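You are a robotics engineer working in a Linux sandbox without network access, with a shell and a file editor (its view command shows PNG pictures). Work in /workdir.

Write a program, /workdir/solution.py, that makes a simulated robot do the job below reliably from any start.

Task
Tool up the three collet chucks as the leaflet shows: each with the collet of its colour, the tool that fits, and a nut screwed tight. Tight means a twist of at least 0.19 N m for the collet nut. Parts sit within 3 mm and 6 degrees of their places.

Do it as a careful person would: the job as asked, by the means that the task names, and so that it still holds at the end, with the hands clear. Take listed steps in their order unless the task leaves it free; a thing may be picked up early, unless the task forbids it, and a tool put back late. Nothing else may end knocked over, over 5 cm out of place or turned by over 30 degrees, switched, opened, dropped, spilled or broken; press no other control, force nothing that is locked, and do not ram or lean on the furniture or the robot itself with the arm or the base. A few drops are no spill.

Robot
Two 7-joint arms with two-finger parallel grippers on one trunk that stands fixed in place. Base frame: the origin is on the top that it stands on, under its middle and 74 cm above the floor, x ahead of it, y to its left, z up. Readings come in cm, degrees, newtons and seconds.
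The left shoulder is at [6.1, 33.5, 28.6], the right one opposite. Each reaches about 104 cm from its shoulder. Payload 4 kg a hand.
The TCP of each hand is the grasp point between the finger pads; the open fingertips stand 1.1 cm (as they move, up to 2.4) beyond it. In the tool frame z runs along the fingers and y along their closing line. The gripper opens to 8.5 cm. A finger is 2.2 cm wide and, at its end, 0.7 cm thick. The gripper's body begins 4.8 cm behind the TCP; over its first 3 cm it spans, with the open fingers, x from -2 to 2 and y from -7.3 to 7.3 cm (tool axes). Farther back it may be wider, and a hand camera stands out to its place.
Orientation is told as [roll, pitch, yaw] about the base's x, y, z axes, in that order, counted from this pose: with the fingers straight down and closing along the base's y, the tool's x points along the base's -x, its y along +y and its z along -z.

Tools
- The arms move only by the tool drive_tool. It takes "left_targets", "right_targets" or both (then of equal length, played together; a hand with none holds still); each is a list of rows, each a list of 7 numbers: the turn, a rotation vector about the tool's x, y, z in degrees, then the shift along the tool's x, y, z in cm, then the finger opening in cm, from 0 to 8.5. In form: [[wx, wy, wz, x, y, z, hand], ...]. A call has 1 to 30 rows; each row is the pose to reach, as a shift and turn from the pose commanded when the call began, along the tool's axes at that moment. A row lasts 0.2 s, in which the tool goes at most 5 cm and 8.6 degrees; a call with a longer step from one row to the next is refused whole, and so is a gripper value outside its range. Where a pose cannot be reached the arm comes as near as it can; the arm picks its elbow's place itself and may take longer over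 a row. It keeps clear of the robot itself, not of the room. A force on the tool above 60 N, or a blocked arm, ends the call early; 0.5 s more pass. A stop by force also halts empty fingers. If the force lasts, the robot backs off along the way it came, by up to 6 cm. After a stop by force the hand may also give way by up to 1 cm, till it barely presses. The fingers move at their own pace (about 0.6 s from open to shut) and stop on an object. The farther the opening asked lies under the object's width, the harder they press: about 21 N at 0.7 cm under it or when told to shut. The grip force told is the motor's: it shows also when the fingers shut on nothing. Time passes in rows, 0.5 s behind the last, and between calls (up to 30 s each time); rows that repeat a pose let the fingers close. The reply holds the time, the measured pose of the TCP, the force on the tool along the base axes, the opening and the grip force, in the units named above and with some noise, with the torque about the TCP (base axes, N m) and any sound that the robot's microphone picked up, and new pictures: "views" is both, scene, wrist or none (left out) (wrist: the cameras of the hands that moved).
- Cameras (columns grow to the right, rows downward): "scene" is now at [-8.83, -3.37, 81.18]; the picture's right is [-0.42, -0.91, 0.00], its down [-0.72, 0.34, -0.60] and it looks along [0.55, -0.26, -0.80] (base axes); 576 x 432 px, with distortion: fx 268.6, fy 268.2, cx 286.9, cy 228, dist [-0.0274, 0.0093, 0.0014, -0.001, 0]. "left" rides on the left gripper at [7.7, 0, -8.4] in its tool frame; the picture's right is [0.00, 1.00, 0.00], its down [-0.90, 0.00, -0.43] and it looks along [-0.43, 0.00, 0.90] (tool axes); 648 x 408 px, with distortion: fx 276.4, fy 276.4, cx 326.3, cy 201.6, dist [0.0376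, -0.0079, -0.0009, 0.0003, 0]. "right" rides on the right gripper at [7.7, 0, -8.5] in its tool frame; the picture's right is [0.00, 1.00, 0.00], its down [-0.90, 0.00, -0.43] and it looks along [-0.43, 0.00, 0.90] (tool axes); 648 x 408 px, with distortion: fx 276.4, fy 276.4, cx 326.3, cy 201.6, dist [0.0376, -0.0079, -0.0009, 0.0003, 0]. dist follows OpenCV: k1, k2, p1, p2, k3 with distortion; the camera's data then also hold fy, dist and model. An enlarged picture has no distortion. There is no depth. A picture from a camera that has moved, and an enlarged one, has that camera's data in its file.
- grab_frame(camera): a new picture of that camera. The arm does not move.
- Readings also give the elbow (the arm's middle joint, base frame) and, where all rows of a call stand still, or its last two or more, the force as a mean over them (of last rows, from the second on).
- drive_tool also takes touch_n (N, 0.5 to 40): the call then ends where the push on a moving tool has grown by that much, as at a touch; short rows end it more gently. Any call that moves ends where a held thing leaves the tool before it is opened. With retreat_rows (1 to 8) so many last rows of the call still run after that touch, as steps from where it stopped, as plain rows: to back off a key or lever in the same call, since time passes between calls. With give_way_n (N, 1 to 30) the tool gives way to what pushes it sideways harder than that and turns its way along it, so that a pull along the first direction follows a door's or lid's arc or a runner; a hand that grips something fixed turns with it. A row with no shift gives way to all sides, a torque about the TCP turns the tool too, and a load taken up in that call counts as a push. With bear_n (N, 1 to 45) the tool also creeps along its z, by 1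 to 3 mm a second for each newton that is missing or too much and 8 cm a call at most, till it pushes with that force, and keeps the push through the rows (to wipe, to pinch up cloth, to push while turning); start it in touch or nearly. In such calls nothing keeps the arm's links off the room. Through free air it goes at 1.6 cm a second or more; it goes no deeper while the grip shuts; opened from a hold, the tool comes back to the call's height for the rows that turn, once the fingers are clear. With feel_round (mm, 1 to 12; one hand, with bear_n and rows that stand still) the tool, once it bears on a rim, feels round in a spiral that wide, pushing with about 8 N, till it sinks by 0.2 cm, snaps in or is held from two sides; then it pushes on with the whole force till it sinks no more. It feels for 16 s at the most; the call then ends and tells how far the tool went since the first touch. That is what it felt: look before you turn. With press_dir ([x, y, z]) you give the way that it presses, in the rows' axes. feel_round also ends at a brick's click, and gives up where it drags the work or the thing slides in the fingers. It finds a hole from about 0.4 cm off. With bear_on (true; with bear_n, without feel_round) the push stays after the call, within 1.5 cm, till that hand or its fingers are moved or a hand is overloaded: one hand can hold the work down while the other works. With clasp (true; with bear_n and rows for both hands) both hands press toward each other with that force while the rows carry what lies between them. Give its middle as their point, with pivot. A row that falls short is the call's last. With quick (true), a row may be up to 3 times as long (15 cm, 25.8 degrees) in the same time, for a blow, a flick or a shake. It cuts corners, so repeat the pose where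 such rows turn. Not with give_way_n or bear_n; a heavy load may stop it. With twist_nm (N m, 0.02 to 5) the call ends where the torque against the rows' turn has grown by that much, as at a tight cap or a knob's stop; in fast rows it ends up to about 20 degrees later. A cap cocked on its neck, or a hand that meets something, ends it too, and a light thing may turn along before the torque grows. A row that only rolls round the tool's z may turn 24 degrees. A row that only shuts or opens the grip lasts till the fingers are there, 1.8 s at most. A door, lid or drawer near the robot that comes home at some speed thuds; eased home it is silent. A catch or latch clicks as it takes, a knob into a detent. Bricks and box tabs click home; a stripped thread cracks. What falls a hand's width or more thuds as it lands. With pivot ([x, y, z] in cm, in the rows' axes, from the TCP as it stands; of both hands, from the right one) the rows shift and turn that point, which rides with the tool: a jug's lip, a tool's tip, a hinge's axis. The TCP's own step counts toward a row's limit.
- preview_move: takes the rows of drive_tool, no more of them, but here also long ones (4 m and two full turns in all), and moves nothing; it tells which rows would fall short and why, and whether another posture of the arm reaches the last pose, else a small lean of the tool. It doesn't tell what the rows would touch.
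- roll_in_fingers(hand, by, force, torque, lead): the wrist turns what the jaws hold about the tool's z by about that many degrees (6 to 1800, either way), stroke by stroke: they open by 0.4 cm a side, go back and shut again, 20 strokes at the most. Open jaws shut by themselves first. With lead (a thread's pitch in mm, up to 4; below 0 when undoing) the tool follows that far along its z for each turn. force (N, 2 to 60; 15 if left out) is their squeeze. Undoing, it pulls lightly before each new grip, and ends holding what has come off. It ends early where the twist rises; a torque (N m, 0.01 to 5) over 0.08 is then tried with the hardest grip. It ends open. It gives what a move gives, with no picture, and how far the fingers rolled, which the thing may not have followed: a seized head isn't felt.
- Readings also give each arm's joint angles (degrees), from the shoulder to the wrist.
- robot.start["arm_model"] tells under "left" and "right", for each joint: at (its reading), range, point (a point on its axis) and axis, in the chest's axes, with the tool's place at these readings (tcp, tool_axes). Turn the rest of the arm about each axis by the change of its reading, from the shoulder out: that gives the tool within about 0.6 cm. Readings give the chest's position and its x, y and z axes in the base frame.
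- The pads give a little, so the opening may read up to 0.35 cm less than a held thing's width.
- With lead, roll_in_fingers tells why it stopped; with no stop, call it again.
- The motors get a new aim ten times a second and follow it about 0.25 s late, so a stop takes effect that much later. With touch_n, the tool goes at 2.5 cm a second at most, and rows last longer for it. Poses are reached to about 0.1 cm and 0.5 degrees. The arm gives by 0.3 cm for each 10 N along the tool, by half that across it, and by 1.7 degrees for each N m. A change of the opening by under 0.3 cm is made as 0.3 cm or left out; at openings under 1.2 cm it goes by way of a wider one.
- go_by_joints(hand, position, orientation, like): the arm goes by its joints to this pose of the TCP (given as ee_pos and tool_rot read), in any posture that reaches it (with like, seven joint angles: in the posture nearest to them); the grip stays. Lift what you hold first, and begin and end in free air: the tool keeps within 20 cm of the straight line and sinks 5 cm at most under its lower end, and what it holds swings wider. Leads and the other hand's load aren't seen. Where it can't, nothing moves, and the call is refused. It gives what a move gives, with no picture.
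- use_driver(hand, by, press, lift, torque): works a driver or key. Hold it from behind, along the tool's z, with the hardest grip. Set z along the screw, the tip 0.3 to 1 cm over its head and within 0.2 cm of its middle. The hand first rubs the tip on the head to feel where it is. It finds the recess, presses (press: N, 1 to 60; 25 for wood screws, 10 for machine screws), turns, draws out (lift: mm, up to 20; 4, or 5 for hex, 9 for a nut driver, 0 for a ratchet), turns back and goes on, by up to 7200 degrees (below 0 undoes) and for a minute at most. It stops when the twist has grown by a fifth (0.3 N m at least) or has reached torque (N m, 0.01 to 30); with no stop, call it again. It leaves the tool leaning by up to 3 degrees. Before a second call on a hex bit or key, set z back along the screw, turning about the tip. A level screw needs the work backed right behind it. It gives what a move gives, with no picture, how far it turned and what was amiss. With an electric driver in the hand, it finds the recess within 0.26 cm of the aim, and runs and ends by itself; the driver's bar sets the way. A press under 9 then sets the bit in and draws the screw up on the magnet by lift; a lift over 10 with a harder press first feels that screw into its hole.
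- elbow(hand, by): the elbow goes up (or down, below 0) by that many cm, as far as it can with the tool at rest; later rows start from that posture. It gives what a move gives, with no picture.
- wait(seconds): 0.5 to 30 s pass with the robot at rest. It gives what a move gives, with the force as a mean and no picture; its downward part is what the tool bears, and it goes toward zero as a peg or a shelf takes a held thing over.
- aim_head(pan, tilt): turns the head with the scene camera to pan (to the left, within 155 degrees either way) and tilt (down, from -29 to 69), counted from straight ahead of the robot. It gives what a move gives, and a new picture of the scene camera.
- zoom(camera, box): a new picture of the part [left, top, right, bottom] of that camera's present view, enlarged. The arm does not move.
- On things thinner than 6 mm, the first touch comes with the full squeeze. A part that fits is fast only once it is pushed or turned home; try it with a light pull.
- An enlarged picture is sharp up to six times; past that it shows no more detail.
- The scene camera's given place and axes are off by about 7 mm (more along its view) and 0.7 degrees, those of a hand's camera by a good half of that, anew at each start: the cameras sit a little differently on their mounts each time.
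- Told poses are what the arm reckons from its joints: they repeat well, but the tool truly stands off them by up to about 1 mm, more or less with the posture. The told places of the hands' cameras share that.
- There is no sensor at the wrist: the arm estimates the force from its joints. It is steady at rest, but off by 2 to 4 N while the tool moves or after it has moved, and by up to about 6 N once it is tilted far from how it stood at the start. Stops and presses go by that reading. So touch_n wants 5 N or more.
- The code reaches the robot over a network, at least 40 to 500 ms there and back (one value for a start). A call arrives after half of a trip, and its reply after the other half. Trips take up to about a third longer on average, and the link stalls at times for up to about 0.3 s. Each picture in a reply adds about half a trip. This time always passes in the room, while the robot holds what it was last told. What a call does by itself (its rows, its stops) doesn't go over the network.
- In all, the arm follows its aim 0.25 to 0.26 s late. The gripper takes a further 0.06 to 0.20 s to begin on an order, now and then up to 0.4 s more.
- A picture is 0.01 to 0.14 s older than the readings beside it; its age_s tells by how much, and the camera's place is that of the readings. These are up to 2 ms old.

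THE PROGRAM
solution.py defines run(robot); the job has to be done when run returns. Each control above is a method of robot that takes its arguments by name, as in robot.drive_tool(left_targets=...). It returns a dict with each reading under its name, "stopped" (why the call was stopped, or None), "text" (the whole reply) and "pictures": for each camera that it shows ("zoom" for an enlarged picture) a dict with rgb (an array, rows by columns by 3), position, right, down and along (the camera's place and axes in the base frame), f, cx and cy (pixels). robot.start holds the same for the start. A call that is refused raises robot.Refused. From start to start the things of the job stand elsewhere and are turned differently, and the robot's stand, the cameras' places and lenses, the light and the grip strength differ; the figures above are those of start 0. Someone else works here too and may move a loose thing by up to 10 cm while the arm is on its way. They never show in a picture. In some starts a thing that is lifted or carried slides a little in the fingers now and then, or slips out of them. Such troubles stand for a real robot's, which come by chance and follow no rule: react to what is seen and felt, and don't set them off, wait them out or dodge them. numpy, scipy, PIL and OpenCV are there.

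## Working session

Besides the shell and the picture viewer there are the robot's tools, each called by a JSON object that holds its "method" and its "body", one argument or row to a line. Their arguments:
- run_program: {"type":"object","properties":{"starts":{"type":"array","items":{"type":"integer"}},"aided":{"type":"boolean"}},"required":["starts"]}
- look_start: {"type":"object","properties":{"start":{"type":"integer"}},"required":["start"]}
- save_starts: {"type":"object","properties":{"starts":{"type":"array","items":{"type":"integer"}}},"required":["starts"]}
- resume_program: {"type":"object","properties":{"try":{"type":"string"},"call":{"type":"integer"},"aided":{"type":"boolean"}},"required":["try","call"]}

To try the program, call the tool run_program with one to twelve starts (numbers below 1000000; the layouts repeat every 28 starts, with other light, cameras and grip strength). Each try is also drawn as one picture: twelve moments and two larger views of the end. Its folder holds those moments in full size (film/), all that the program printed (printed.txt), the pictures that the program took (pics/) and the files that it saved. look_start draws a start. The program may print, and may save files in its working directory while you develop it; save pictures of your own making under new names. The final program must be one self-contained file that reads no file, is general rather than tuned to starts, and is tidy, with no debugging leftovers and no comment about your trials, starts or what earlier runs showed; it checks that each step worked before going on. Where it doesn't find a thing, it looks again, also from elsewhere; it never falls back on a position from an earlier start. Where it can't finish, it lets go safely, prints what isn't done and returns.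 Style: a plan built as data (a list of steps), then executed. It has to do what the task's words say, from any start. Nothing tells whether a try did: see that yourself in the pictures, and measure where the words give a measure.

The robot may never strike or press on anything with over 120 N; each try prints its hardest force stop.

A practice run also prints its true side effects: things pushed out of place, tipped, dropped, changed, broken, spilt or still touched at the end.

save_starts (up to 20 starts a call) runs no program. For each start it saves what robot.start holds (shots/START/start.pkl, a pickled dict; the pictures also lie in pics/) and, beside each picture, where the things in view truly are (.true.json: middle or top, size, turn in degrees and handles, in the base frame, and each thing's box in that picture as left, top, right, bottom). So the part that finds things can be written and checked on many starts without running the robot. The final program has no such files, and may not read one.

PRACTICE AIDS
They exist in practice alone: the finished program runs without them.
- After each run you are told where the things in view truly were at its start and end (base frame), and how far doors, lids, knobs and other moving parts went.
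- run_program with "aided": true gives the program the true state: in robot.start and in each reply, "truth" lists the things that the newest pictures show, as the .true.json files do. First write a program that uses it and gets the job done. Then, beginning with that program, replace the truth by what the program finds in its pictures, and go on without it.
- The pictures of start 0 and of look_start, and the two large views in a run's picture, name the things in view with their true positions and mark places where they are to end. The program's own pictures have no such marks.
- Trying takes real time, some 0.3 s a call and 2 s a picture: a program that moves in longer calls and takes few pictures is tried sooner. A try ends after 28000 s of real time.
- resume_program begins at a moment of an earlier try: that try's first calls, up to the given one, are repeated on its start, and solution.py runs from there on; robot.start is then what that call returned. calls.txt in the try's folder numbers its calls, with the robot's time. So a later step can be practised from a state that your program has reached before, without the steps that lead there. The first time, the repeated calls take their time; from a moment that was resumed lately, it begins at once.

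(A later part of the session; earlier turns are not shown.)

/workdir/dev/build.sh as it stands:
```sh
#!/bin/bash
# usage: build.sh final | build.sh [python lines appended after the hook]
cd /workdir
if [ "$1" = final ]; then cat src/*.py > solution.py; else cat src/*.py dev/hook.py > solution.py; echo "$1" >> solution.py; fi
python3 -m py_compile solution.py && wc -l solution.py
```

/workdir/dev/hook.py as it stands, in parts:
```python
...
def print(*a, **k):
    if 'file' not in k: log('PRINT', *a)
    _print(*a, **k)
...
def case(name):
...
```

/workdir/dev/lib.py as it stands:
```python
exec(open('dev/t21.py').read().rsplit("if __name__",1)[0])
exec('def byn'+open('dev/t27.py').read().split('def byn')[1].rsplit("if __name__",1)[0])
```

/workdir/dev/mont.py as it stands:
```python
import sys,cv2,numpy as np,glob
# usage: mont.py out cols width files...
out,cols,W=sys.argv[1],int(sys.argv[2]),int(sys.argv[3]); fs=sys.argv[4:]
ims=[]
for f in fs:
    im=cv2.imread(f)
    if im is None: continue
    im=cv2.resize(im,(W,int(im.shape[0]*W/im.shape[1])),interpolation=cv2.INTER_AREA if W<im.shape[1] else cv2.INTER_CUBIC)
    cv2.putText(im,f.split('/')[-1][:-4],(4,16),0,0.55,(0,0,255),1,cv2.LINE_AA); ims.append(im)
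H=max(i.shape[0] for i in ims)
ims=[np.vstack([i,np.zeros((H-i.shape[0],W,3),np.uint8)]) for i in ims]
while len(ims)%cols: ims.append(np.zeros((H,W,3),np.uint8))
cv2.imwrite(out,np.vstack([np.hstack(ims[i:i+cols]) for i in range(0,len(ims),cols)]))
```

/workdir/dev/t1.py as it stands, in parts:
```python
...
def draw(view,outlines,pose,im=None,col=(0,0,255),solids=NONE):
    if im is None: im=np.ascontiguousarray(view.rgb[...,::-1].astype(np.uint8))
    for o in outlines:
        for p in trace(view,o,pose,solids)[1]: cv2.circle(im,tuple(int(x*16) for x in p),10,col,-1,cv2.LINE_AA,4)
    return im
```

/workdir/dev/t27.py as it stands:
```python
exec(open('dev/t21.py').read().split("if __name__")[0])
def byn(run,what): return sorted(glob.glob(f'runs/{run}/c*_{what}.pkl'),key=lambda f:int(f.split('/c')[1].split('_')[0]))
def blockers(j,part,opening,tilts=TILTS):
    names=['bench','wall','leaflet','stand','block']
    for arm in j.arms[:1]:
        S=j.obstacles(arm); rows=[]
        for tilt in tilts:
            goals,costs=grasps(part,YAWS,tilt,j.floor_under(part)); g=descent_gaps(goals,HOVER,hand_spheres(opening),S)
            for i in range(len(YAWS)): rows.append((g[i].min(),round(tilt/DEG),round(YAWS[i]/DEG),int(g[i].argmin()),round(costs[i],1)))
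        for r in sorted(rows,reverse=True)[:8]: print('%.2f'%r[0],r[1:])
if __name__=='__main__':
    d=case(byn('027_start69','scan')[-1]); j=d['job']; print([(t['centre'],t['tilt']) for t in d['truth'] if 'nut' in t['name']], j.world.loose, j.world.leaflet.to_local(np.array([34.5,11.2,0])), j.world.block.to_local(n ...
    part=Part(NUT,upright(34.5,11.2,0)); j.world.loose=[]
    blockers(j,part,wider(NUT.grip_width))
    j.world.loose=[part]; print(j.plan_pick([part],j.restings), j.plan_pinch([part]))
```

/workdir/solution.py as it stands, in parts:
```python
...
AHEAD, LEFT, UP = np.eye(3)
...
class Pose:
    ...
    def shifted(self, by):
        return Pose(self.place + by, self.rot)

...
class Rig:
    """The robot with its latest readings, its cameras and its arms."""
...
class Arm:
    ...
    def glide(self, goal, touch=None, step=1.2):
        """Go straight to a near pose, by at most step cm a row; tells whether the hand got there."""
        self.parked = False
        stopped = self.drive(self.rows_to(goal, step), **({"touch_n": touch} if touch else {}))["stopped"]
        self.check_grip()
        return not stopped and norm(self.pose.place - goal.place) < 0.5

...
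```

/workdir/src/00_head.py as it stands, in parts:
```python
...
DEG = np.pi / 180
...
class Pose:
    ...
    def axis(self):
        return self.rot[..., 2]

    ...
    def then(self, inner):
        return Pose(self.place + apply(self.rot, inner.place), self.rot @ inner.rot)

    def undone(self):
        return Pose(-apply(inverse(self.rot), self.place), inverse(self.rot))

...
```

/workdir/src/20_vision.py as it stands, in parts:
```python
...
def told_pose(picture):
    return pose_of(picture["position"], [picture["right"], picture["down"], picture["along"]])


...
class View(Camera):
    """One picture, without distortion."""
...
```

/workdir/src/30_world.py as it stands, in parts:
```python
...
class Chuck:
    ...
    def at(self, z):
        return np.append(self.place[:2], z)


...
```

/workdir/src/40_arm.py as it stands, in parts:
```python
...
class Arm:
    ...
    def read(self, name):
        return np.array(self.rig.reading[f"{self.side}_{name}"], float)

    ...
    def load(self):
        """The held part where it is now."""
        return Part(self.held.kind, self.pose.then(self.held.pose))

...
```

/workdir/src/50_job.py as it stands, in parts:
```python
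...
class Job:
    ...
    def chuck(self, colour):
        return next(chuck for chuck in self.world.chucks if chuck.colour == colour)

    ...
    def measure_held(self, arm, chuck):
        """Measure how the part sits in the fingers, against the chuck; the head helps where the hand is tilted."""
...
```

View /tmp/m.png

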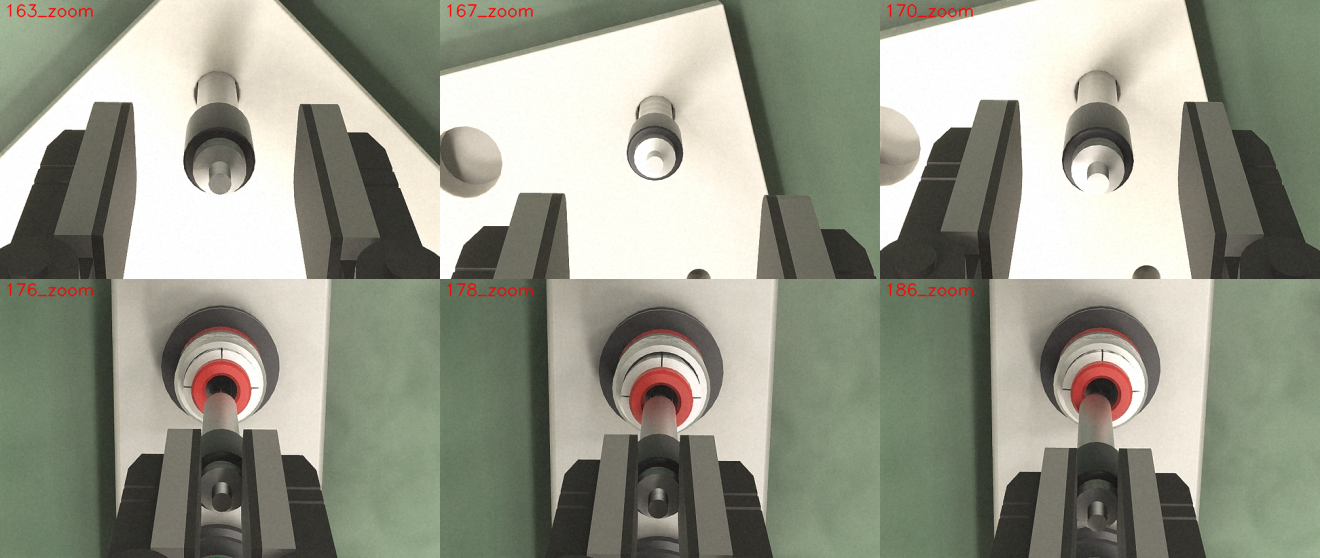

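```bash
cd /workdir; cat > dev/t34.py <<'E'
exec(open('dev/lib.py').read())
d=case(byn('033_start132','measure_held')[-2]); j=d['job']; arm=j.arms[1]; chuck=j.chuck('red'); out=[]
class A2(type(arm)):
    pose=None; width=0.99
arm.__class__=A2
print(arm.held.pose.place,arm.held.pose.axis)
for n in (176,178,180,182,184,186,191,193,195,197,199,201,206,208):
    p=pic('runs/032_start132/pics/%d_zoom.png'%n); arm.pose=told_pose(p).then(j.rig.mounts['left'].undone())
    v=View(p,j.rig.mount_errors['left']); j.rig.zoom=lambda *a: v
    j.measure_held(arm,chuck); L_=arm.load.pose
    print(n,'foot',(L_.place-chuck.at(0)).round(2),'axis',(L_.axis[:2]/DEG).round(1),'in hand',arm.held.pose.place.round(2),'swing %.1f'%(np.arctan2(arm.held.pose.axis[0],-arm.held.pose.axis[2])/DEG),'tcp',arm.pose.place.round(2))
    out.append('/tmp/l%d.png'%n); cv2.imwrite(out[-1],draw(v,arm.held.kind.outlines,L_))
os.system('python3 dev/mont.py /tmp/m.png 2 648 '+' '.join(out[:2]+out[5:7]))
E
python3 dev/t34.py
```

```text
[-1.14 -0.    6.88] [ 0.24  0.   -0.97]
176 foot [-0.18  0.01 13.19] axis [-0.3  0.4] in hand [-1.1   0.05  6.89] swing 14.3 tcp [32.99 10.   20.14]
178 foot [ 0.01 -0.08 12.08] axis [-0.2  0.3] in hand [-1.07  0.07  6.9 ] swing 14.0 tcp [33.18  9.91 19.03]
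180 foot [ 0.15 -0.11 12.05] axis [-0.4 -0. ] in hand [-0.92  0.14  6.93] swing 13.7 tcp [33.41  9.84 19.  ]
182 foot [ 0.35 -0.06 11.99] axis [-0.6  0.3] in hand [-0.89  0.1   6.93] swing 13.4 tcp [33.57  9.95 18.95]
184 foot [ 0.38 -0.13 12.03] axis [-0.8  1.1] in hand [-0.85  0.05  6.94] swing 13.0 tcp [33.58  9.95 18.99]
186 foot [ 0.32 -0.17 12.  ] axis [-0.7  0.6] in hand [-0.81  0.01  6.95] swing 12.7 tcp [33.53  9.87 18.97]
191 foot [ 0.29 -0.24 12.01] axis [-0.8  1.1] in hand [-0.77  0.04  6.96] swing 12.2 tcp [33.46  9.85 18.98]
193 foot [ 0.18 -0.24 11.98] axis [-0.3  0.5] in hand [-0.72  0.01  6.97] swing 12.0 tcp [33.45  9.79 18.95]
195 foot [ 0.2  -0.22 11.97] axis [-0.6  1. ] in hand [-0.74  0.01  6.97] swing 11.9 tcp [33.4   9.85 18.96]
197 foot [ 0.17 -0.21 11.97] axis [-0.5  0.6] in hand [-0.76 -0.06  6.97] swing 11.9 tcp [33.37  9.81 18.96]
199 foot [ 0.27 -0.17 11.99] axis [-0.8  0.3] in hand [-0.75 -0.01  6.98] swing 11.9 tcp [33.43  9.84 18.99]
201 foot [ 0.25 -0.15 11.98] axis [-1.4  0.6] in hand [-0.73  0.02  6.99] swing 11.9 tcp [33.36  9.87 18.99]
206 foot [ 0.29 -0.15 11.97] axis [-0.5 -0.1] in hand [-0.76  0.05  6.99] swing 11.8 tcp [33.48  9.78 18.97]
208 foot [ 0.35 -0.15 11.95] axis [-0.8  0.3] in hand [-0.75  0.04  7.  ] swing 11.8 tcp [33.51  9.83 18.96]
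```

View /tmp/m.png

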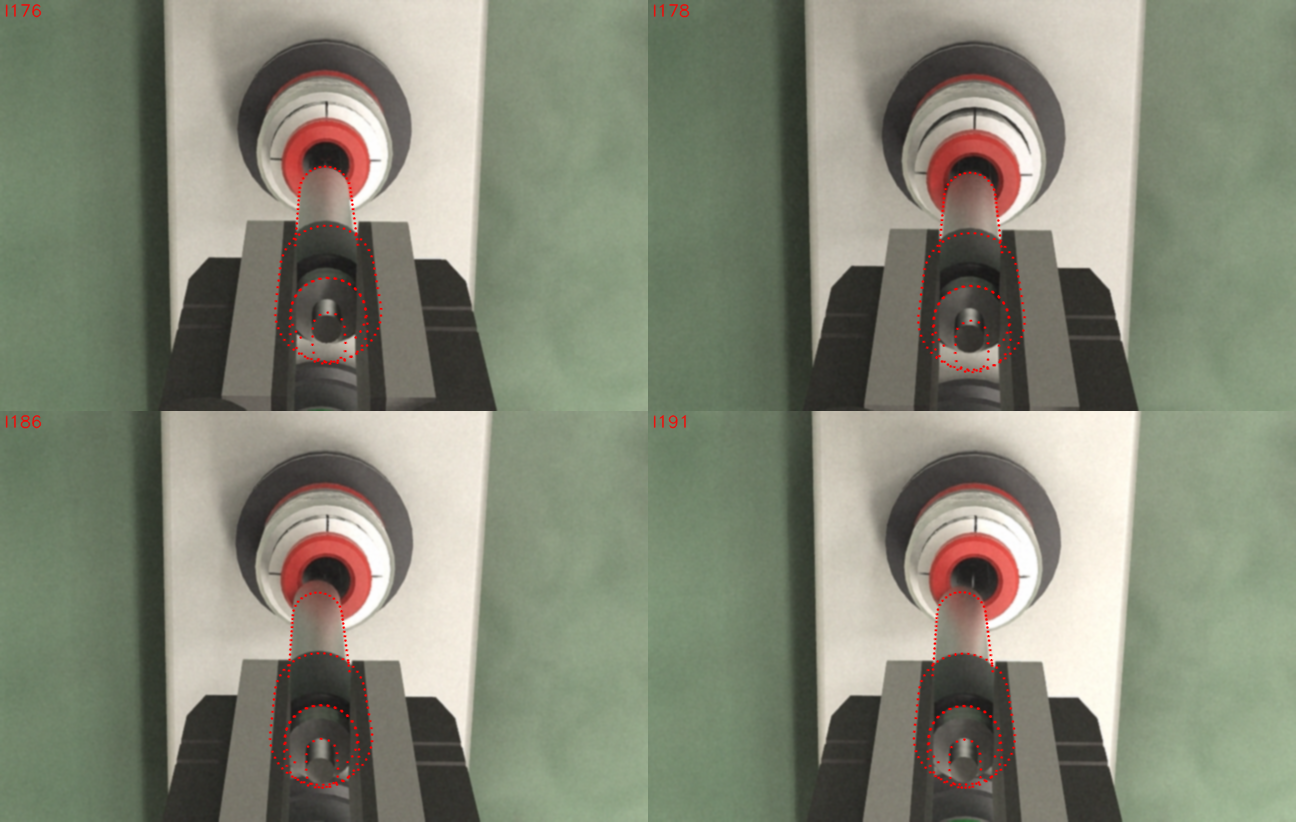

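```bash
cd /workdir; cat src/*.py > solution.py; cat >> solution.py <<'E'
def run(robot):
    np.set_printoptions(precision=2, suppress=True)
    rig = Rig.__new__(Rig); rig.robot, rig.reading = robot, robot.start
    arm = Arm.__new__(Arm); arm.rig, arm.side, arm.opening, arm.held = rig, 'left', 0, None
    def show(tag):
        r = rig.reading; print(tag, r['left_ee_pos'], r['left_force'], r['left_gripper_width'], [l for l in r['text'].split('\n') if l.startswith('stops')], str(r['stopped'])[:25])
    def probe(step, depth, touch):
        arm.glide(arm.pose.shifted(1.0 * UP), step=0.3); show('up')
        arm.glide(arm.pose.shifted(-depth * UP), touch, step=step); show('down %s %s %s' % (step, depth, touch))
    probe(0.05, 1.6, 8); probe(0.2, 4.6, 8); probe(0.2, 4.6, 5.5); probe(0.5, 4.6, 8)
    arm.glide(arm.pose.shifted(1.0 * UP), step=0.3)
E
```

```text
(no output)
```

{"method": "resume_program", "body": {
  "try": "032_start132",
  "call": 158
}}

```text
start 132: the program ran to its end; ended at 308 s after 9 calls; force stops 1, the hardest at 64 N; side effects: ch finder is still touched; picture: runs/035_start132/film.png
truly, at the start (base frame, cm): yellow collet middle [58.9, -2.6, 1.7], turned -103.0 degrees; grinding point middle [70.0, 7.0, 3.9], turned 180.0 degrees; green collet middle [72.3, 25.2, 1.7], turned 73.0 degrees; deburring brush middle [64.5, 7.0, 3.9], turned -180.0 degrees; red collet middle [37.8, -5.9, 1.7], turned 0.0 degrees; edge finder middle [75.5, 7.0, 3.9], turned 180.0 degrees; collet nut middle [29.9, 23.8, 1.0], turned -9.0 degrees; collet nut middle [8.5, 19.7, 1.0], turned 18.0 degrees; collet nut middle [2.1, 10.4, 1.0], turned 127.0 degrees; leaflet middle [55.2, -23.4, 13.3], turned -173.0 degrees
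truly, at the end (base frame, cm): yellow collet middle [51.5, 10.0, 8.9], turned -38.0 degrees; grinding point middle [51.5, 10.0, 10.1], turned -179.0 degrees; green collet middle [42.0, 10.0, 8.9], turned -9.0 degrees; deburring brush middle [42.0, 10.0, 10.1], turned 165.0 degrees; red collet middle [32.5, 10.0, 8.9], turned 37.0 degrees; edge finder middle [32.7, 10.1, 11.1], turned 13.0 degrees; collet nut middle [29.9, 23.8, 1.0], turned -9.0 degrees; collet nut middle [8.5, 19.7, 1.0], turned 18.0 degrees; collet nut middle [2.1, 10.4, 1.0], turned 127.0 degrees; leaflet middle [55.2, -23.4, 13.3], turned -173.0 degrees
up [33.16, 9.99, 19.01] [0.3, -1.9, 13.5] 0.99 ['stops so far: 1, the hardest at 64 N'] None
down 0.05 1.6 8 [33.08, 10.02, 18.99] [-1.1, -1.8, 1.2] 0.99 ['stops so far: 1, the hardest at 64 N'] stopped in row 11 (left h
up [33.03, 10.15, 20.01] [-0.3, -0.5, -2.2] 0.99 ['stops so far: 1, the hardest at 64 N'] None
down 0.2 4.6 8 [32.99, 10.12, 15.39] [0.1, -1.2, -0.7] 0.99 ['stops so far: 1, the hardest at 64 N'] None
up [32.99, 10.1, 16.34] [-0.1, 0.0, -1.0] 0.99 ['stops so far: 1, the hardest at 64 N'] None
down 0.2 4.6 5.5 [32.98, 10.13, 15.01] [0.2, -0.1, 0.5] 0.99 ['stops so far: 1, the hardest at 64 N'] stopped in row 13 (left h
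up [32.98, 10.11, 15.98] [0.6, -1.5, -2.0] 0.99 ['stops so far: 1, the hardest at 64 N'] None
down 0.5 4.6 8 [32.98, 10.11, 15.02] [1.8, -0.9, -0.2] 0.99 ['stops so far: 1, the hardest at 64 N'] stopped in row 6 (left ha
```

```bash
cd /workdir && dev/build.sh final && cmp solution.py /tmp/solution_031.py && wc -l solution.py && ls runs | tail -20 && cat dev/lib.py | head -80
```

```text
1901 solution.py
1901 solution.py
031_start120
031_start121
031_start122
031_start123
032_start124
032_start125
032_start126
032_start127
032_start128
032_start129
032_start130
032_start131
032_start132
032_start133
032_start134
032_start135
033_start132
033_start133
034_start132
035_start132
exec(open('dev/t21.py').read().rsplit("if __name__",1)[0])
exec('def byn'+open('dev/t27.py').read().split('def byn')[1].rsplit("if __name__",1)[0])
```

```bash
cd /workdir && cat src/50_job*
```

```text
# ---------------------------------------------------------------------------------- the job

TILTS = np.array([0, -7, 7, -14, 14, -22, 22, -30, 30, -38, 38, -45, 45, -52, -58, -66, -75]) * DEG
HOVER = 7.0   # from this far above its grasp the hand looks at a part
TIGHT_NM = 0.27  # what has to be felt at a nut ...
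HOME_NM = 0.45   # ... and what a last stroke adds as far as the grip holds
SURE = 0.55
ROOMY_HAND = hand_spheres(8.5) + [0, 0, 0, 3.5]

# A way to pick up a part. A rough grip is good only for carrying it to a free spot.
Pick = namedtuple("Pick", "part stations opening rough")


def cheapest(options):
    return sorted(options, key=lambda station: station.cost)


def wider(width, by=1.6):
    """The opening at which the fingers clear a thing of that width."""
    return min(width + by, 8.5)


def lowest_fingertip(tools, width):
    """The height of the lowest corner of the fingertips for each pose of the tool."""
    corners = grid([-1.1, 1.1], [-width / 2 - 0.7, width / 2 + 0.7], [fingertip(width)])
    return tools.place[..., 2] + np.min(tools.rot[..., 2, :] @ corners.T, -1)


def reaching(points, rot, width, bite, floor):
    """Poses of the hand whose fingertips reach past the points by bite, or stop at the floor, and how far short."""
    tools = Pose(points + (bite - fingertip(width)) * rot[..., 2], rot)
    short = np.maximum(floor - lowest_fingertip(tools, width), 0)
    # A tilted hand that stops short also goes ahead, so that the pads' lower corners still pass the point.
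    return tools.shifted(short[:, None] * (UP + rot[..., 2] * [0.6, 0.6, 0])), short


def grasps(part, yaws, tilt, floor):
    """Poses of the hand round a part, with the fingertips above the floor, and their costs."""
    kind, tip = part.kind, fingertip(part.kind.grip_width)
    tools, short = reaching(part.grip, hand_rotation(yaws, tilt), kind.grip_width, kind.bite, floor + 0.25)
    if part.lies:
        along = np.arange(-3, 3, 0.05)[:, None] * part.pose.axis
        x, _, z = tools[0].to_local(part.grip + along).T
        on_pad = (np.abs(x) < 1.1) & (z < tip) & (z > tip - 2.5)
        if on_pad.sum() < 12:
            return tools, short + np.inf
        tools = tools.shifted(-along[on_pad].mean(0))
    return tools, 2 * tilt ** 2 + 3 * short


def pinches(part, world):
    """Rough grips from any side and anywhere along a part, by their widths: the hand's poses and their costs."""
    points = part.pose.to_world(rings(*part.kind.fine_profile, count=16))
    by_width = {}
    for askew in YAWS:
        level = Pose(part.middle, hand_rotation(heading(part.pose.axis) + askew, 0))
        x, y, z = level.to_local(points).T
        # A standing part is squeezed out unless the pads meet it where it is widest.
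        for aside in np.linspace(x.min() + 0.1, x.max() - 0.1, 9) if part.lies else (-0.7, 0, 0.7):
            between = np.abs(x - aside) < 1.1
            middle = level.to_world([aside, (y[between].min() + y[between].max()) / 2, z[between].mean()])
            cost = 4 * abs(np.sin(2 * askew)) + 3 * abs(aside) / np.ptp(x)
            by_width.setdefault(np.ceil(np.ptp(y[between]) * 5) / 5, []).extend(
                [*middle, heading(part.pose.axis) + askew, tilt, cost + 3 * abs(tilt)] for tilt in TILTS[:9])
    for width, rows in by_width.items():
        middles, (yaws, tilts, costs) = np.array(rows)[:, :3], np.array(rows)[:, 3:].T
        tools, short = reaching(middles, hand_rotation(yaws, tilts), width, 1.0, world.surface(middles) + 0.17)
        yield width, tools, np.where(short < 0.85, costs + short, np.inf)


def tilts_for(held, lean):
    """The tilts of the hand at which a held part's axis has that slant."""
    swing = np.arctan2(held.pose.axis[0], -held.pose.axis[2])
    return sorted({lean - swing, -lean - swing})


class Job:
    def __init__(self, robot):
        self.rig, self.world = Rig(robot), World()
        self.arms = self.rig.arms
        self.sightings = []  # (camera's name, its view, chuck's number, pixel)
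        self.disproved = []  # parts that were not where the head's camera had shown them
        self.last_seen = None

    def chuck(self, colour):
        return next(chuck for chuck in self.world.chucks if chuck.colour == colour)

    # ------------------------------------------------------------------------- moving about

    def obstacles(self, arm):
        """What an arm has to keep clear of. One arm works at a time; the other waits at home."""
        other = next(other for other in self.arms if other is not arm)
        return Solids(self.world.hulls(cautious=True) + self.rig.mast + [self.rig.head] + other.hulls(other.home))

    def hiders(self, camera, without=()):
        """What may stand in a camera's way."""
        return Solids(self.world.hulls(without) + self.rig.hulls(camera))

    def go(self, arm, posture):
        for stop in route(arm, posture, self.obstacles(arm)):
            arm.trail.append(arm.posture)
            arm.swing(stop)

    def park(self, but=None):
        for arm in self.arms:
            if arm is not but and not arm.parked:
                self.go(arm, np.append(arm.home[:6], arm.posture[6]))
                arm.parked = True

    def travel(self, options, opening=None):
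        """Take an arm to the first of these stations that it can get to."""
        trouble = Trouble("no arm reaches there")
        for station in options[:6]:
            self.park(but=station.arm)
            if opening and abs(opening - station.arm.opening) > 0.3:
                station.arm.fingers(opening)
            try:
                self.go(station.arm, station.posture)
                return station
            except Slipped:
                raise
            except Trouble as latest:
                station.arm.shunned.append(station.goal)
                trouble = latest
        raise trouble

    def viewpoints(self, arm, target, distance, tilts):
        """Poses of the hand in which its camera looks straight at the target, with their costs."""
        yaw, tilt = grid(YAWS, np.array(tilts) * DEG).T
        rot, mount = hand_rotation(yaw, tilt), self.rig.mounts[arm.side]
        return Pose(target - apply(rot, mount.place + distance * mount.axis), rot), tilt ** 2

    # ------------------------------------------------------------------- getting to know the bench

    def map_bench(self):
        """Lift both arms out of the head's view and find the fixtures and the chucks' colours."""
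        for arm in self.arms:
            if not arm.parked:
                arm.swing(arm.home)
                arm.parked = True
        trouble = None
        for pan, tilt in ((0, 60), (-20, 55), (20, 55)):
            overview = self.rig.aim_head(pan, tilt)
            try:
                block = self.world.map_fixtures(overview, Solids(self.rig.hulls("scene")))
                self.world.chucks = [Chuck("", place) for place in block.to_world(CHUCK_ROW)]
                self.world.place_block(block)
                view = self.rig.zoom("scene", block.to_world(CHUCK_ROW), 6)
                self.sightings.clear()
                if self.sight_chucks("scene", view, 1.5) < 2:
                    raise Trouble("the chucks are not in view")
                self.adjust()
                return self.read_bands(view)
            except Trouble as latest:
                trouble = latest
        raise trouble

    def read_bands(self, view):
        view.correct(self.rig.mount_errors["scene"])

        def band(chuck, colour):
            points = chuck.place + BAND
            near = np.argsort(norm(points - view.pose.place))[:len(points) // 3]
            return view.sample("is " + colour, view.project(points[near])).mean()

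        order = max(permutations(COLLETS), key=lambda order: sum(map(band, self.world.chucks, order)))
        if sorted(map(band, self.world.chucks, order))[1] < 0.2:
            raise Trouble("the colours of the chucks can't be told")
        for chuck, colour in zip(self.world.chucks, order):
            chuck.colour = colour

    def find_chuck(self, camera, view, chuck, reach):
        """Where a picture shows a chuck, by its flange and by the cap of a collet in it; or None."""
        solids, outlines = self.hiders(camera, without=(chuck, "block", "bench")), [FLANGE]
        if len(chuck.parts) == 1:
            cap = chuck.parts[0].kind
            outlines.append(Outline(cap.outlines[0].points + (cap.rest - FLANGE_TOP) * UP, cap.mark))
        pose = slide([view], outlines, Pose(chuck.place), level_shifts(reach, 0.2), solids)[1]
        pose = slide([view], outlines, pose, level_shifts(0.5, 0.1), solids)[1]
        pose, found, visible = fit([view], outlines, pose, [1, 1, 0, 0, 0, 0], solids)
        return pose.place if np.max(found / np.maximum(visible, 40)) > 0.6 else None

    def sight_chucks(self, camera, view, reach):
        places = [self.find_chuck(camera, view, chuck, reach) for chuck in self.world.chucks]
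        seen = [(camera, view, number, view.project(place)) for number, place in enumerate(places) if place is not None]
        self.sightings += seen
        return len(seen)

    def adjust(self):
        """Find the block's pose and the errors of the cameras' mounts that fit all sightings best."""
        errors, block = self.rig.mount_errors, self.world.block
        spread = np.array([[0.7, 0.7, 1.2] + [0.7 * DEG] * 3] + [[0.4, 0.4, 0.7] + [0.5 * DEG] * 3] * 2)

        def misfit(x):
            errors.update(zip(errors, x[3:].reshape(3, 6) * spread))
            self.world.place_block(block.then(upright(x[0], x[1], 0, x[2] / 10)))
            rest = [x[3:]]
            for camera, view, number, pixel in self.sightings:
                view.correct(errors[camera])
                place = self.world.chucks[number].place
                off = (view.project(place) - pixel) / view.pixels_per_cm(place) / 0.04
                rest.append(off / (1 + off @ off / 9) ** 0.25)
            return np.concatenate(rest)

        misfit(least_squares(misfit, np.append([0, 0, 0], list(errors.values()) / spread)).x)

    def calibrate(self, side):
        """Look at the chucks from several sides, to learn how the hand's camera sits on its mount."""
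        arm = next(arm for arm in self.arms if arm.side == side)
        good, closings = 0, []
        for distance in (32, 20, 20, 32, 24):
            goals, costs = self.viewpoints(arm, self.world.block.to_world(CHUCK_ROW[1]), distance, (-30, -15, 0, 10))
            for closing in closings:
                costs = costs + 8 * ramp(goals.rot[:, :, 1] @ closing, np.cos(75 * DEG), 1)
            options = stations(arm, goals, costs, 0, hand_spheres(8.5), self.obstacles(arm))
            if options and good < 4:
                closings.append(self.travel(options, 8.5).goal.rot[:, 1])
                good += self.sight_chucks(side, self.rig.look(side), self.world.doubt + 0.5) > 1
                self.adjust()
        if good < 2:
            raise Trouble(f"the {side} camera could not be calibrated")

    def measure_fixtures(self):
        """Map the fixtures anew, now that the head's camera is calibrated."""
        self.park()
        world, corners = self.world, box_corners(STAND_SIZE)
        world.map_fixtures(self.rig.look("scene"), Solids(self.rig.hulls("scene")))
        view = self.rig.zoom("scene", world.stand.to_world(corners), 3)
        world.stand = fit_fixture(view, world.stand, corners, self.hiders("scene", without=["stand"]))
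        world.doubt = 0.8

    # ------------------------------------------------------------------------ finding the parts

    def missing(self):
        """The kinds of which fewer parts are known than the chucks take."""
        known = self.world.loose + [part for chuck in self.world.chucks for part in chuck.parts]
        known = [part.kind for part in known + [arm.held for arm in self.arms if arm.held]]
        return [kind for kind in KINDS if known.count(kind) < (len(self.world.chucks) if kind is NUT else 1)]

    def credible(self, camera, part):
        return camera != "scene" or not any(other.kind is part.kind and norm(other.mark - part.mark) < 2.5
                                            for other in self.disproved)

    def scan(self, camera, views):
        """Take note of the missing parts that show in these pictures: first of those that plainly stand there."""
        for fallen, enough in ((False, 0.85), (True, SURE)):
            solids, guesses = self.hiders(camera), []
            for kind in self.missing():
                colours = [kind.mark] + ([kind.upturned.mark] if fallen and kind.upturned else [])
                found = [recognise(view, kind, spot, self.world, solids, fallen)
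                         for view, colour in product(views, colours)
                         for spot in patches(view, kind, colour, self.world, solids)]
                found = apart(guess for guess in found if guess.sure > 0.3 and self.credible(camera, guess.part))
                if fallen:
                    found = [recognise(self.rig.zoom(camera, part.points, 2), kind, part.mark, self.world, solids)
                             for _, part in found[:4]]
                guesses += found
            for _, part in apart(guess for guess in guesses if guess.sure > enough):
                if part.kind in self.missing() and self.credible(camera, part):
                    self.world.loose.append(part)

    def inspect(self, camera, chuck, kinds):
        """The part of one of these kinds that a camera shows on the chuck's axis, or None."""
        view = self.rig.zoom(camera, np.array([chuck.at(BLOCK_SIZE[2]), chuck.at(CAP_HEIGHT + 4)]), 3)
        place = self.find_chuck(camera, view, chuck, 0.6)
        solids = self.hiders(camera, without=[part for part in chuck.parts if part.kind in kinds])
        sure, part = surest(sitting(view, kind, chuck.place if place is None else place, solids) for kind in kinds)
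        return part if sure > SURE - 0.1 else None

    def in_sight(self, camera, solids, cells):
        pixels = camera.project(cells)
        return camera.shows(pixels, 8) & (camera.pixels_per_cm(cells) > 1.8) & ~solids.hide(camera.pose.place, cells)

    def survey(self):
        """Look for the missing parts with the head's camera: on the chucks, and then all over the bench."""
        self.park()
        for chuck in self.world.chucks:
            kinds = [kind for kind in self.missing() if kind not in [part.kind for part in chuck.parts]]
            part = self.inspect("scene", chuck, kinds) if self.last_seen is not None and kinds else None
            if part and self.credible("scene", part):
                self.world.loose.append(part)
        if self.missing():
            head, cells = self.rig.camera("scene"), self.world.cells(2.5, margin=-2).reshape(-1, 3) + UP
            pixels, size = head.project(cells), head.size * 0.3
            low, high = np.maximum(pixels.min(0) - 8, 0), np.minimum(pixels.max(0) + 8, head.size)
            corners = grid(*(np.linspace(a, b - s, int(np.ceil((b - a - s) / (0.82 * s))) + 1)
< truncated lines 287-363 >
... cells[:, 0], 0) - 5 * room)[[0, 2, 8]]]

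    def restings(self, arm, held, solids):
        """Stations at which the held part is set down on a free spot: upright, or lying, or else as it is held."""
        kind, cells = held.kind, self.free_spots(arm, solids)
        width = arm.width if arm.held else kind.grip_width
        leans = [0] * kind.stands + [kind.lying] if abs(held.pose.axis[1]) < 0.1 else []
        for tilts in [tilts_for(held, lean) for lean in leans] + [[0]] * bool(arm.held):
            cell, yaw, tilt = grid(range(len(cells)), YAWS, tilts).T
            rot = hand_rotation(yaw, tilt)
            places = cells[cell.astype(int)] - rot @ held.middle * [1, 1, 0]
            goals = Pose(places + (0.05 - np.min(rot[:, 2] @ held.points.T, 1))[:, None] * UP, rot)
            short = np.maximum(0.25 - lowest_fingertip(goals, width), 0)
            costs = np.where(short < 1, 3 * short + 1.5 * slant(-goals.axis) ** 2, np.inf)
            options = stations(arm, goals.shifted(short[:, None] * UP), costs, 4, hand_spheres(wider(width)), solids)
            if options:
                return options
        return []

    def plan_pick(self, parts, onward):
        """The best way to pick up one of the parts with a grasp that serves onward too; or None."""
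        lowest, best, solids = np.inf, None, {arm: self.obstacles(arm) for arm in self.arms}
        for tilt, part, arm in product(TILTS, parts, self.arms):
            for yaws in heading(part.pose.axis) + np.array([[0], [np.pi]]) if part.leans else [YAWS]:
                goals, costs = grasps(part, yaws, tilt, self.floor_under(part))
                costs = costs + 2.5 * abs(tilt) * (not part.lies) + 0.4 * arm.parked
                if costs.min() + 1.5 > lowest:
                    continue
                opening = wider(part.kind.grip_width)
                takes = stations(arm, goals, costs, HOVER, hand_spheres(opening), solids[arm])
                if takes and takes[0].cost < lowest:
                    puts = onward(arm, Part(part.kind, takes[0].goal.undone().then(part.pose)), solids[arm])
                    if puts and takes[0].cost + puts[0].cost < lowest:
                        lowest, best = takes[0].cost + puts[0].cost, Pick(part, takes, opening, rough=False)
        return best

    def plan_pinch(self, parts):
        """The best way to pick up one of the parts with whatever grip there is room for; or None."""
        picks = []
        for part, arm in product(parts, self.arms):
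            solids = self.obstacles(arm)
            for width, goals, costs in pinches(part, self.world):
                opening = wider(width, 0.8)
                takes = stations(arm, goals, costs, HOVER, hand_spheres(opening), solids)
                picks.append(Pick(part, takes, opening, rough=True))
        return min((pick for pick in picks if pick.stations), key=lambda pick: pick.stations[0].cost, default=None)

    def look_again(self, arm, part):
        """Measure a loose part from above it. If it isn't there, it is forgotten and sought around."""
        view = self.rig.zoom(arm.side, part.points, 2.2)
        solids = self.hiders(arm.side, without=[part])
        if self.floor_under(part) > BLOCK_SIZE[2] + 1:
            place = min((chuck.place for chuck in self.world.chucks), key=lambda place: norm(place - part.middle))
            sure, seen = sitting(view, part.kind, place, solids)
            if sure < SURE:  # It may be perched on a rim, beside the axis.
                sure, seen = settle(view, part.kind, part.pose, solids, 0.5)
        else:
            sure, seen = settle(view, part.kind, part.pose, solids, 1.6)
            if sure < 0.85 or part.lies:
                other = recognise(view, part.kind, seen.mark, self.world, solids)
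                sure, seen = surest([Guess(sure + 0.04, seen), other])
        if sure > SURE - 0.1:
            part.pose = seen.pose
            return True
        self.forget(arm, part)
        return False

    def forget(self, arm, part):
        self.world.loose.remove(part)
        self.disproved.append(part)
        self.last_seen = part.middle
        self.scan(arm.side, [self.rig.look(arm.side)])

    def take(self, kind, chuck):
        """Pick up a loose part of this kind as the chuck needs it, if need be after moving it; returns the arm."""
        for _ in range(8):
            parts = self.locate(kind)
            direct = self.plan_pick(parts, lambda arm, held, solids: self.placings(arm, held, chuck, solids))
            pick = direct or self.plan_pick(parts, self.restings) or self.plan_pinch(parts)
            if not pick:
                self.disproved += parts
                self.world.loose = [part for part in self.world.loose if part not in parts]
                raise Trouble(f"the {kind.name} is out of reach")
            arm = self.pick_up(pick)
            if arm and direct:
                return arm
            if arm:
                self.set_down(arm)
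        raise Trouble(f"the {kind.name} could not be taken")

    def pick_up(self, pick):
        """Go over the part, look at it, and lift it if the plan still suits; returns the arm, or None."""
        station = self.travel(pick.stations, pick.opening)
        arm, part, planned = station.arm, pick.part, pick.part.pose
        if not self.look_again(arm, part):
            arm.shunned.append(station.goal)
            return None
        change = Pose(part.pose.place, turn_between(planned.axis, part.pose.axis) @ planned.rot)
        goal = change.then(planned.undone().then(station.goal))
        if (norm(goal.place - station.goal.place) > 1.2 or planned.axis @ part.pose.axis < np.cos(5 * DEG)
                or descent_gaps(goal[None], HOVER, arm.spheres, self.obstacles(arm)).min() < TOUCH_GAP / 2):
            return None
        arm.glide(goal.shifted(HOVER * UP))
        gripped = arm.glide(goal, TOUCH_N, step=0.5) and self.grip(arm, pick)
        self.last_seen = part.middle
        arm.shunned += [] if gripped else [goal]
        arm.rise(HOVER)
        return arm if gripped else None

    def grip(self, arm, pick):
        """With the open fingers round a part: see that it is still there, centre them on it and shut them."""
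        part, kind, view = pick.part, pick.part.kind, self.rig.zoom(arm.side, pick.part.points, 1.2)
        sure, seen = settle(view, kind, part.pose, self.hiders(arm.side, without=[part]), 0.6)
        if sure < 0.2:
            return False
        shift = (seen.mark - part.mark) * [1, 1, 0] * (sure > SURE)
        if norm(shift) > 0.15:
            arm.glide(arm.pose.shifted(shift), TOUCH_N, step=0.2)
        arm.fingers(0)
        if arm.width < 0.3 or not pick.rough and abs(arm.width - kind.grip_width + 0.1) > 0.4:
            arm.fingers(pick.opening)
            return False
        held = Part(kind, arm.pose.undone().then(part.pose.shifted(shift)))
        if not pick.rough:  # The fingers have centred it and set it square.
            rot = turn_about(LEFT, np.arctan2(held.pose.axis[0], held.pose.axis[2]))
            held.pose = Pose(held.grip * [1, 0, 1] - kind.grip_height * rot[:, 2], rot)
        arm.held = held
        self.world.loose.remove(part)
        return True

    # ---------------------------------------------------------------------- putting it in a chuck

    def measure_held(self, arm, chuck):
        """Measure how the part sits in the fingers, against the chuck; the head helps where the hand is tilted."""
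        views = []
        for camera in [arm.side] + ["scene"] * int(slant(-arm.pose.axis) > 25 * DEG):
            view = self.rig.zoom(camera, np.vstack([arm.load.points, chuck.place + FLANGE.points]), 0.8)
            place = self.find_chuck(camera, view, chuck, 0.6)
            if place is not None:
                view.anchor(chuck.place, place)
            if place is not None or camera != "scene":
                views.append(view)
        sure, part = in_fingers(views, arm.load, arm.pose, Solids(self.world.hulls()))
        if sure > 0.3:
            arm.held = Part(part.kind, arm.pose.undone().then(part.pose))

    def align(self, arm, chuck, foot):
        """Bring the held part upright, with its foot to that place over the chuck."""
        for _ in range(6):
            self.measure_held(arm, chuck)
            pose = arm.load.pose
            straight = slant(pose.axis) < 1.2 * DEG
            wanted = Pose(foot, pose.rot if straight else turn_between(pose.axis, UP) @ pose.rot)
            off = foot - pose.place
            if straight and norm(off[:2]) < arm.held.kind.play and abs(off[2]) < 0.3:
                return
            if slant(pose.axis) > 8 * DEG:
                self.approach(arm, chuck)
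            else:
                arm.glide(wanted.then(arm.held.pose.undone()), step=0.4)

    def approach(self, arm, chuck):
        options = self.placings(arm, arm.held, chuck, self.obstacles(arm))
        if not options:
            raise Trouble(f"the {arm.held.kind.name} has to be set down and taken in another way")
        self.travel(options)

    def insert(self, arm, chuck):
        """Lower the held part into the chuck. If it meets a rim, try aside along the line that is seen worst."""
        kind = arm.held.kind
        self.approach(arm, chuck)
        for aside in (0, 0, 0.15, -0.15, 0.3, -0.3):
            self.align(arm, chuck, chuck.at(chuck.top + 0.6) + aside * np.cross(arm.pose.rot[:, 1], UP))
            depth = min(arm.load.pose.place[2] - kind.rest - 0.05,
                        lowest_fingertip(arm.pose, kind.grip_width) - kind.floor - 0.2)
            goal = arm.pose.shifted(-depth * UP)
            arm.glide(goal, TOUCH_N, step=0.2)
            if arm.pose.place[2] - goal.place[2] < (0.25 if kind is NUT else 0.4 * depth):
                return self.release(arm)
            arm.glide(goal.shifted(depth * UP), step=0.5)
        raise Trouble(f"the {kind.name} does not go into the {chuck.colour} chuck")

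    def release(self, arm):
        part, arm.held = arm.load, None
        self.last_seen = part.middle
        arm.fingers(wider(arm.width))
        arm.rise(HOVER - 2)
        return part

    def examine(self, arm, chuck, height):
        """The chuck's last part as it is seen now, or None. If it seems above that height, the head looks too."""
        kinds = [chuck.parts[-1].kind]
        part = self.inspect(arm.side, chuck, kinds)
        if part and part.pose.place[2] < height + 0.2:
            return part
        self.park()
        return self.inspect("scene", chuck, kinds) or part

    def put(self, colour, kind):
        """Put a part into the chuck of that colour and see that it sits there."""
        chuck = self.chuck(colour)
        seated = Part(kind, Pose(chuck.at(kind.rest)))
        for part in self.locate(kind):
            if norm(part.mark - seated.mark) < 0.3:
                self.world.loose.remove(part)
                return chuck.parts.append(seated)
        arm = self.take(kind, chuck)
        self.insert(arm, chuck)
        chuck.parts.append(seated)
        part = self.examine(arm, chuck, kind.rest)
        if part is None or part.pose.place[2] > kind.rest + 0.3:
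            chuck.parts.pop()
            self.world.loose += [part] if part else []
            raise Trouble(f"the {kind.name} is not seated in the {colour} chuck")

    # ------------------------------------------------------------------------------- screwing

    def screwings(self, arm, chuck):
        """Stations over a nut, dearer where the elbow's swing with the strokes brings it near something."""
        solids, spheres = self.obstacles(arm), hand_spheres(wider(NUT.grip_width))
        for station in stations(arm, *grasps(chuck.parts[-1], YAWS, 0, NUT.floor), HOVER, spheres, solids):
            postures, gaps = np.tile(station.posture, (2, 1)), []
            for angle in np.arange(0, 100, 10) * DEG:
                rolled = station.goal.then(Pose(np.zeros((2, 3)), turn_about(UP, [angle, -angle])))
                postures = arm.chain.follow(postures, rolled)[0]
                gaps.append(arm.chain.link_gaps(postures, spheres, solids).min(0))
            yield station._replace(cost=station.cost + 0.3 * np.sum(np.maximum(10 - np.min(gaps, 0), 0))
                                   + abs(station.posture[6]))

    def screw(self, colour):
        """Screw the nut down till the twist is reached, and see that it is down."""
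        chuck = self.chuck(colour)
        if chuck.parts[-1].kind is not NUT:
            self.put(colour, NUT)
        options = cheapest(station for arm in self.arms for station in self.screwings(arm, chuck))
        station = self.travel(options, wider(NUT.grip_width))
        arm = station.arm
        place = self.find_chuck(arm.side, self.rig.zoom(arm.side, chuck.place + FLANGE.points, 1.5), chuck, 0.6)
        goal = station.goal if place is None else station.goal.shifted(place - chuck.place)
        arm.glide(goal.shifted(HOVER * UP))
        if not arm.glide(goal, TOUCH_N, step=0.5):
            arm.rise(HOVER)
            raise Trouble(f"the fingers met something over the {colour} chuck")
        arm.glide(goal)
        for _ in range(3):
            stopped = arm.roll(1800, TIGHT_NM)
            if stopped:
                arm.roll(45, HOME_NM)
                break
        arm.fingers(wider(NUT.grip_width))
        arm.rise(HOVER - 2)
        nut = self.examine(arm, chuck, NUT_SEAT)
        if nut is None or nut.pose.place[2] > NUT.rest - 0.2 and not stopped:
            chuck.parts.pop()
            self.world.loose += [nut] if nut else []
            raise Trouble(f"the nut has not caught the thread of the {colour} chuck")
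        chuck.parts[-1] = Part(NUT, Pose(chuck.at(nut.pose.place[2])))
        if "twist" not in str(stopped) or nut.pose.place[2] > NUT_SEAT + 0.3:
            raise Trouble(f"the nut of the {colour} chuck is not down and tight")

    # ------------------------------------------------------------------------------- recovering

    def set_down(self, arm):
        """Set the held part down on a free spot, or else on what is right under it."""
        try:
            arm.glide(self.travel(self.restings(arm, arm.held, self.obstacles(arm))).goal, TOUCH_N, step=0.4)
        except Slipped:
            raise
        except Trouble:
            for _ in range(8):
                if not arm.glide(arm.pose.shifted(-8 * UP), TOUCH_N, step=0.5):
                    break
        self.world.loose.append(self.release(arm))

    def recover(self):
        """Leave the hands empty after something went wrong."""
        for arm in self.arms:
            try:
                if arm.held:
                    self.set_down(arm)
            except Trouble as trouble:
                print(f"emptying the {arm.side} hand: {trouble}")
            if not arm.parked:
                self.last_seen = arm.pose.place
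```

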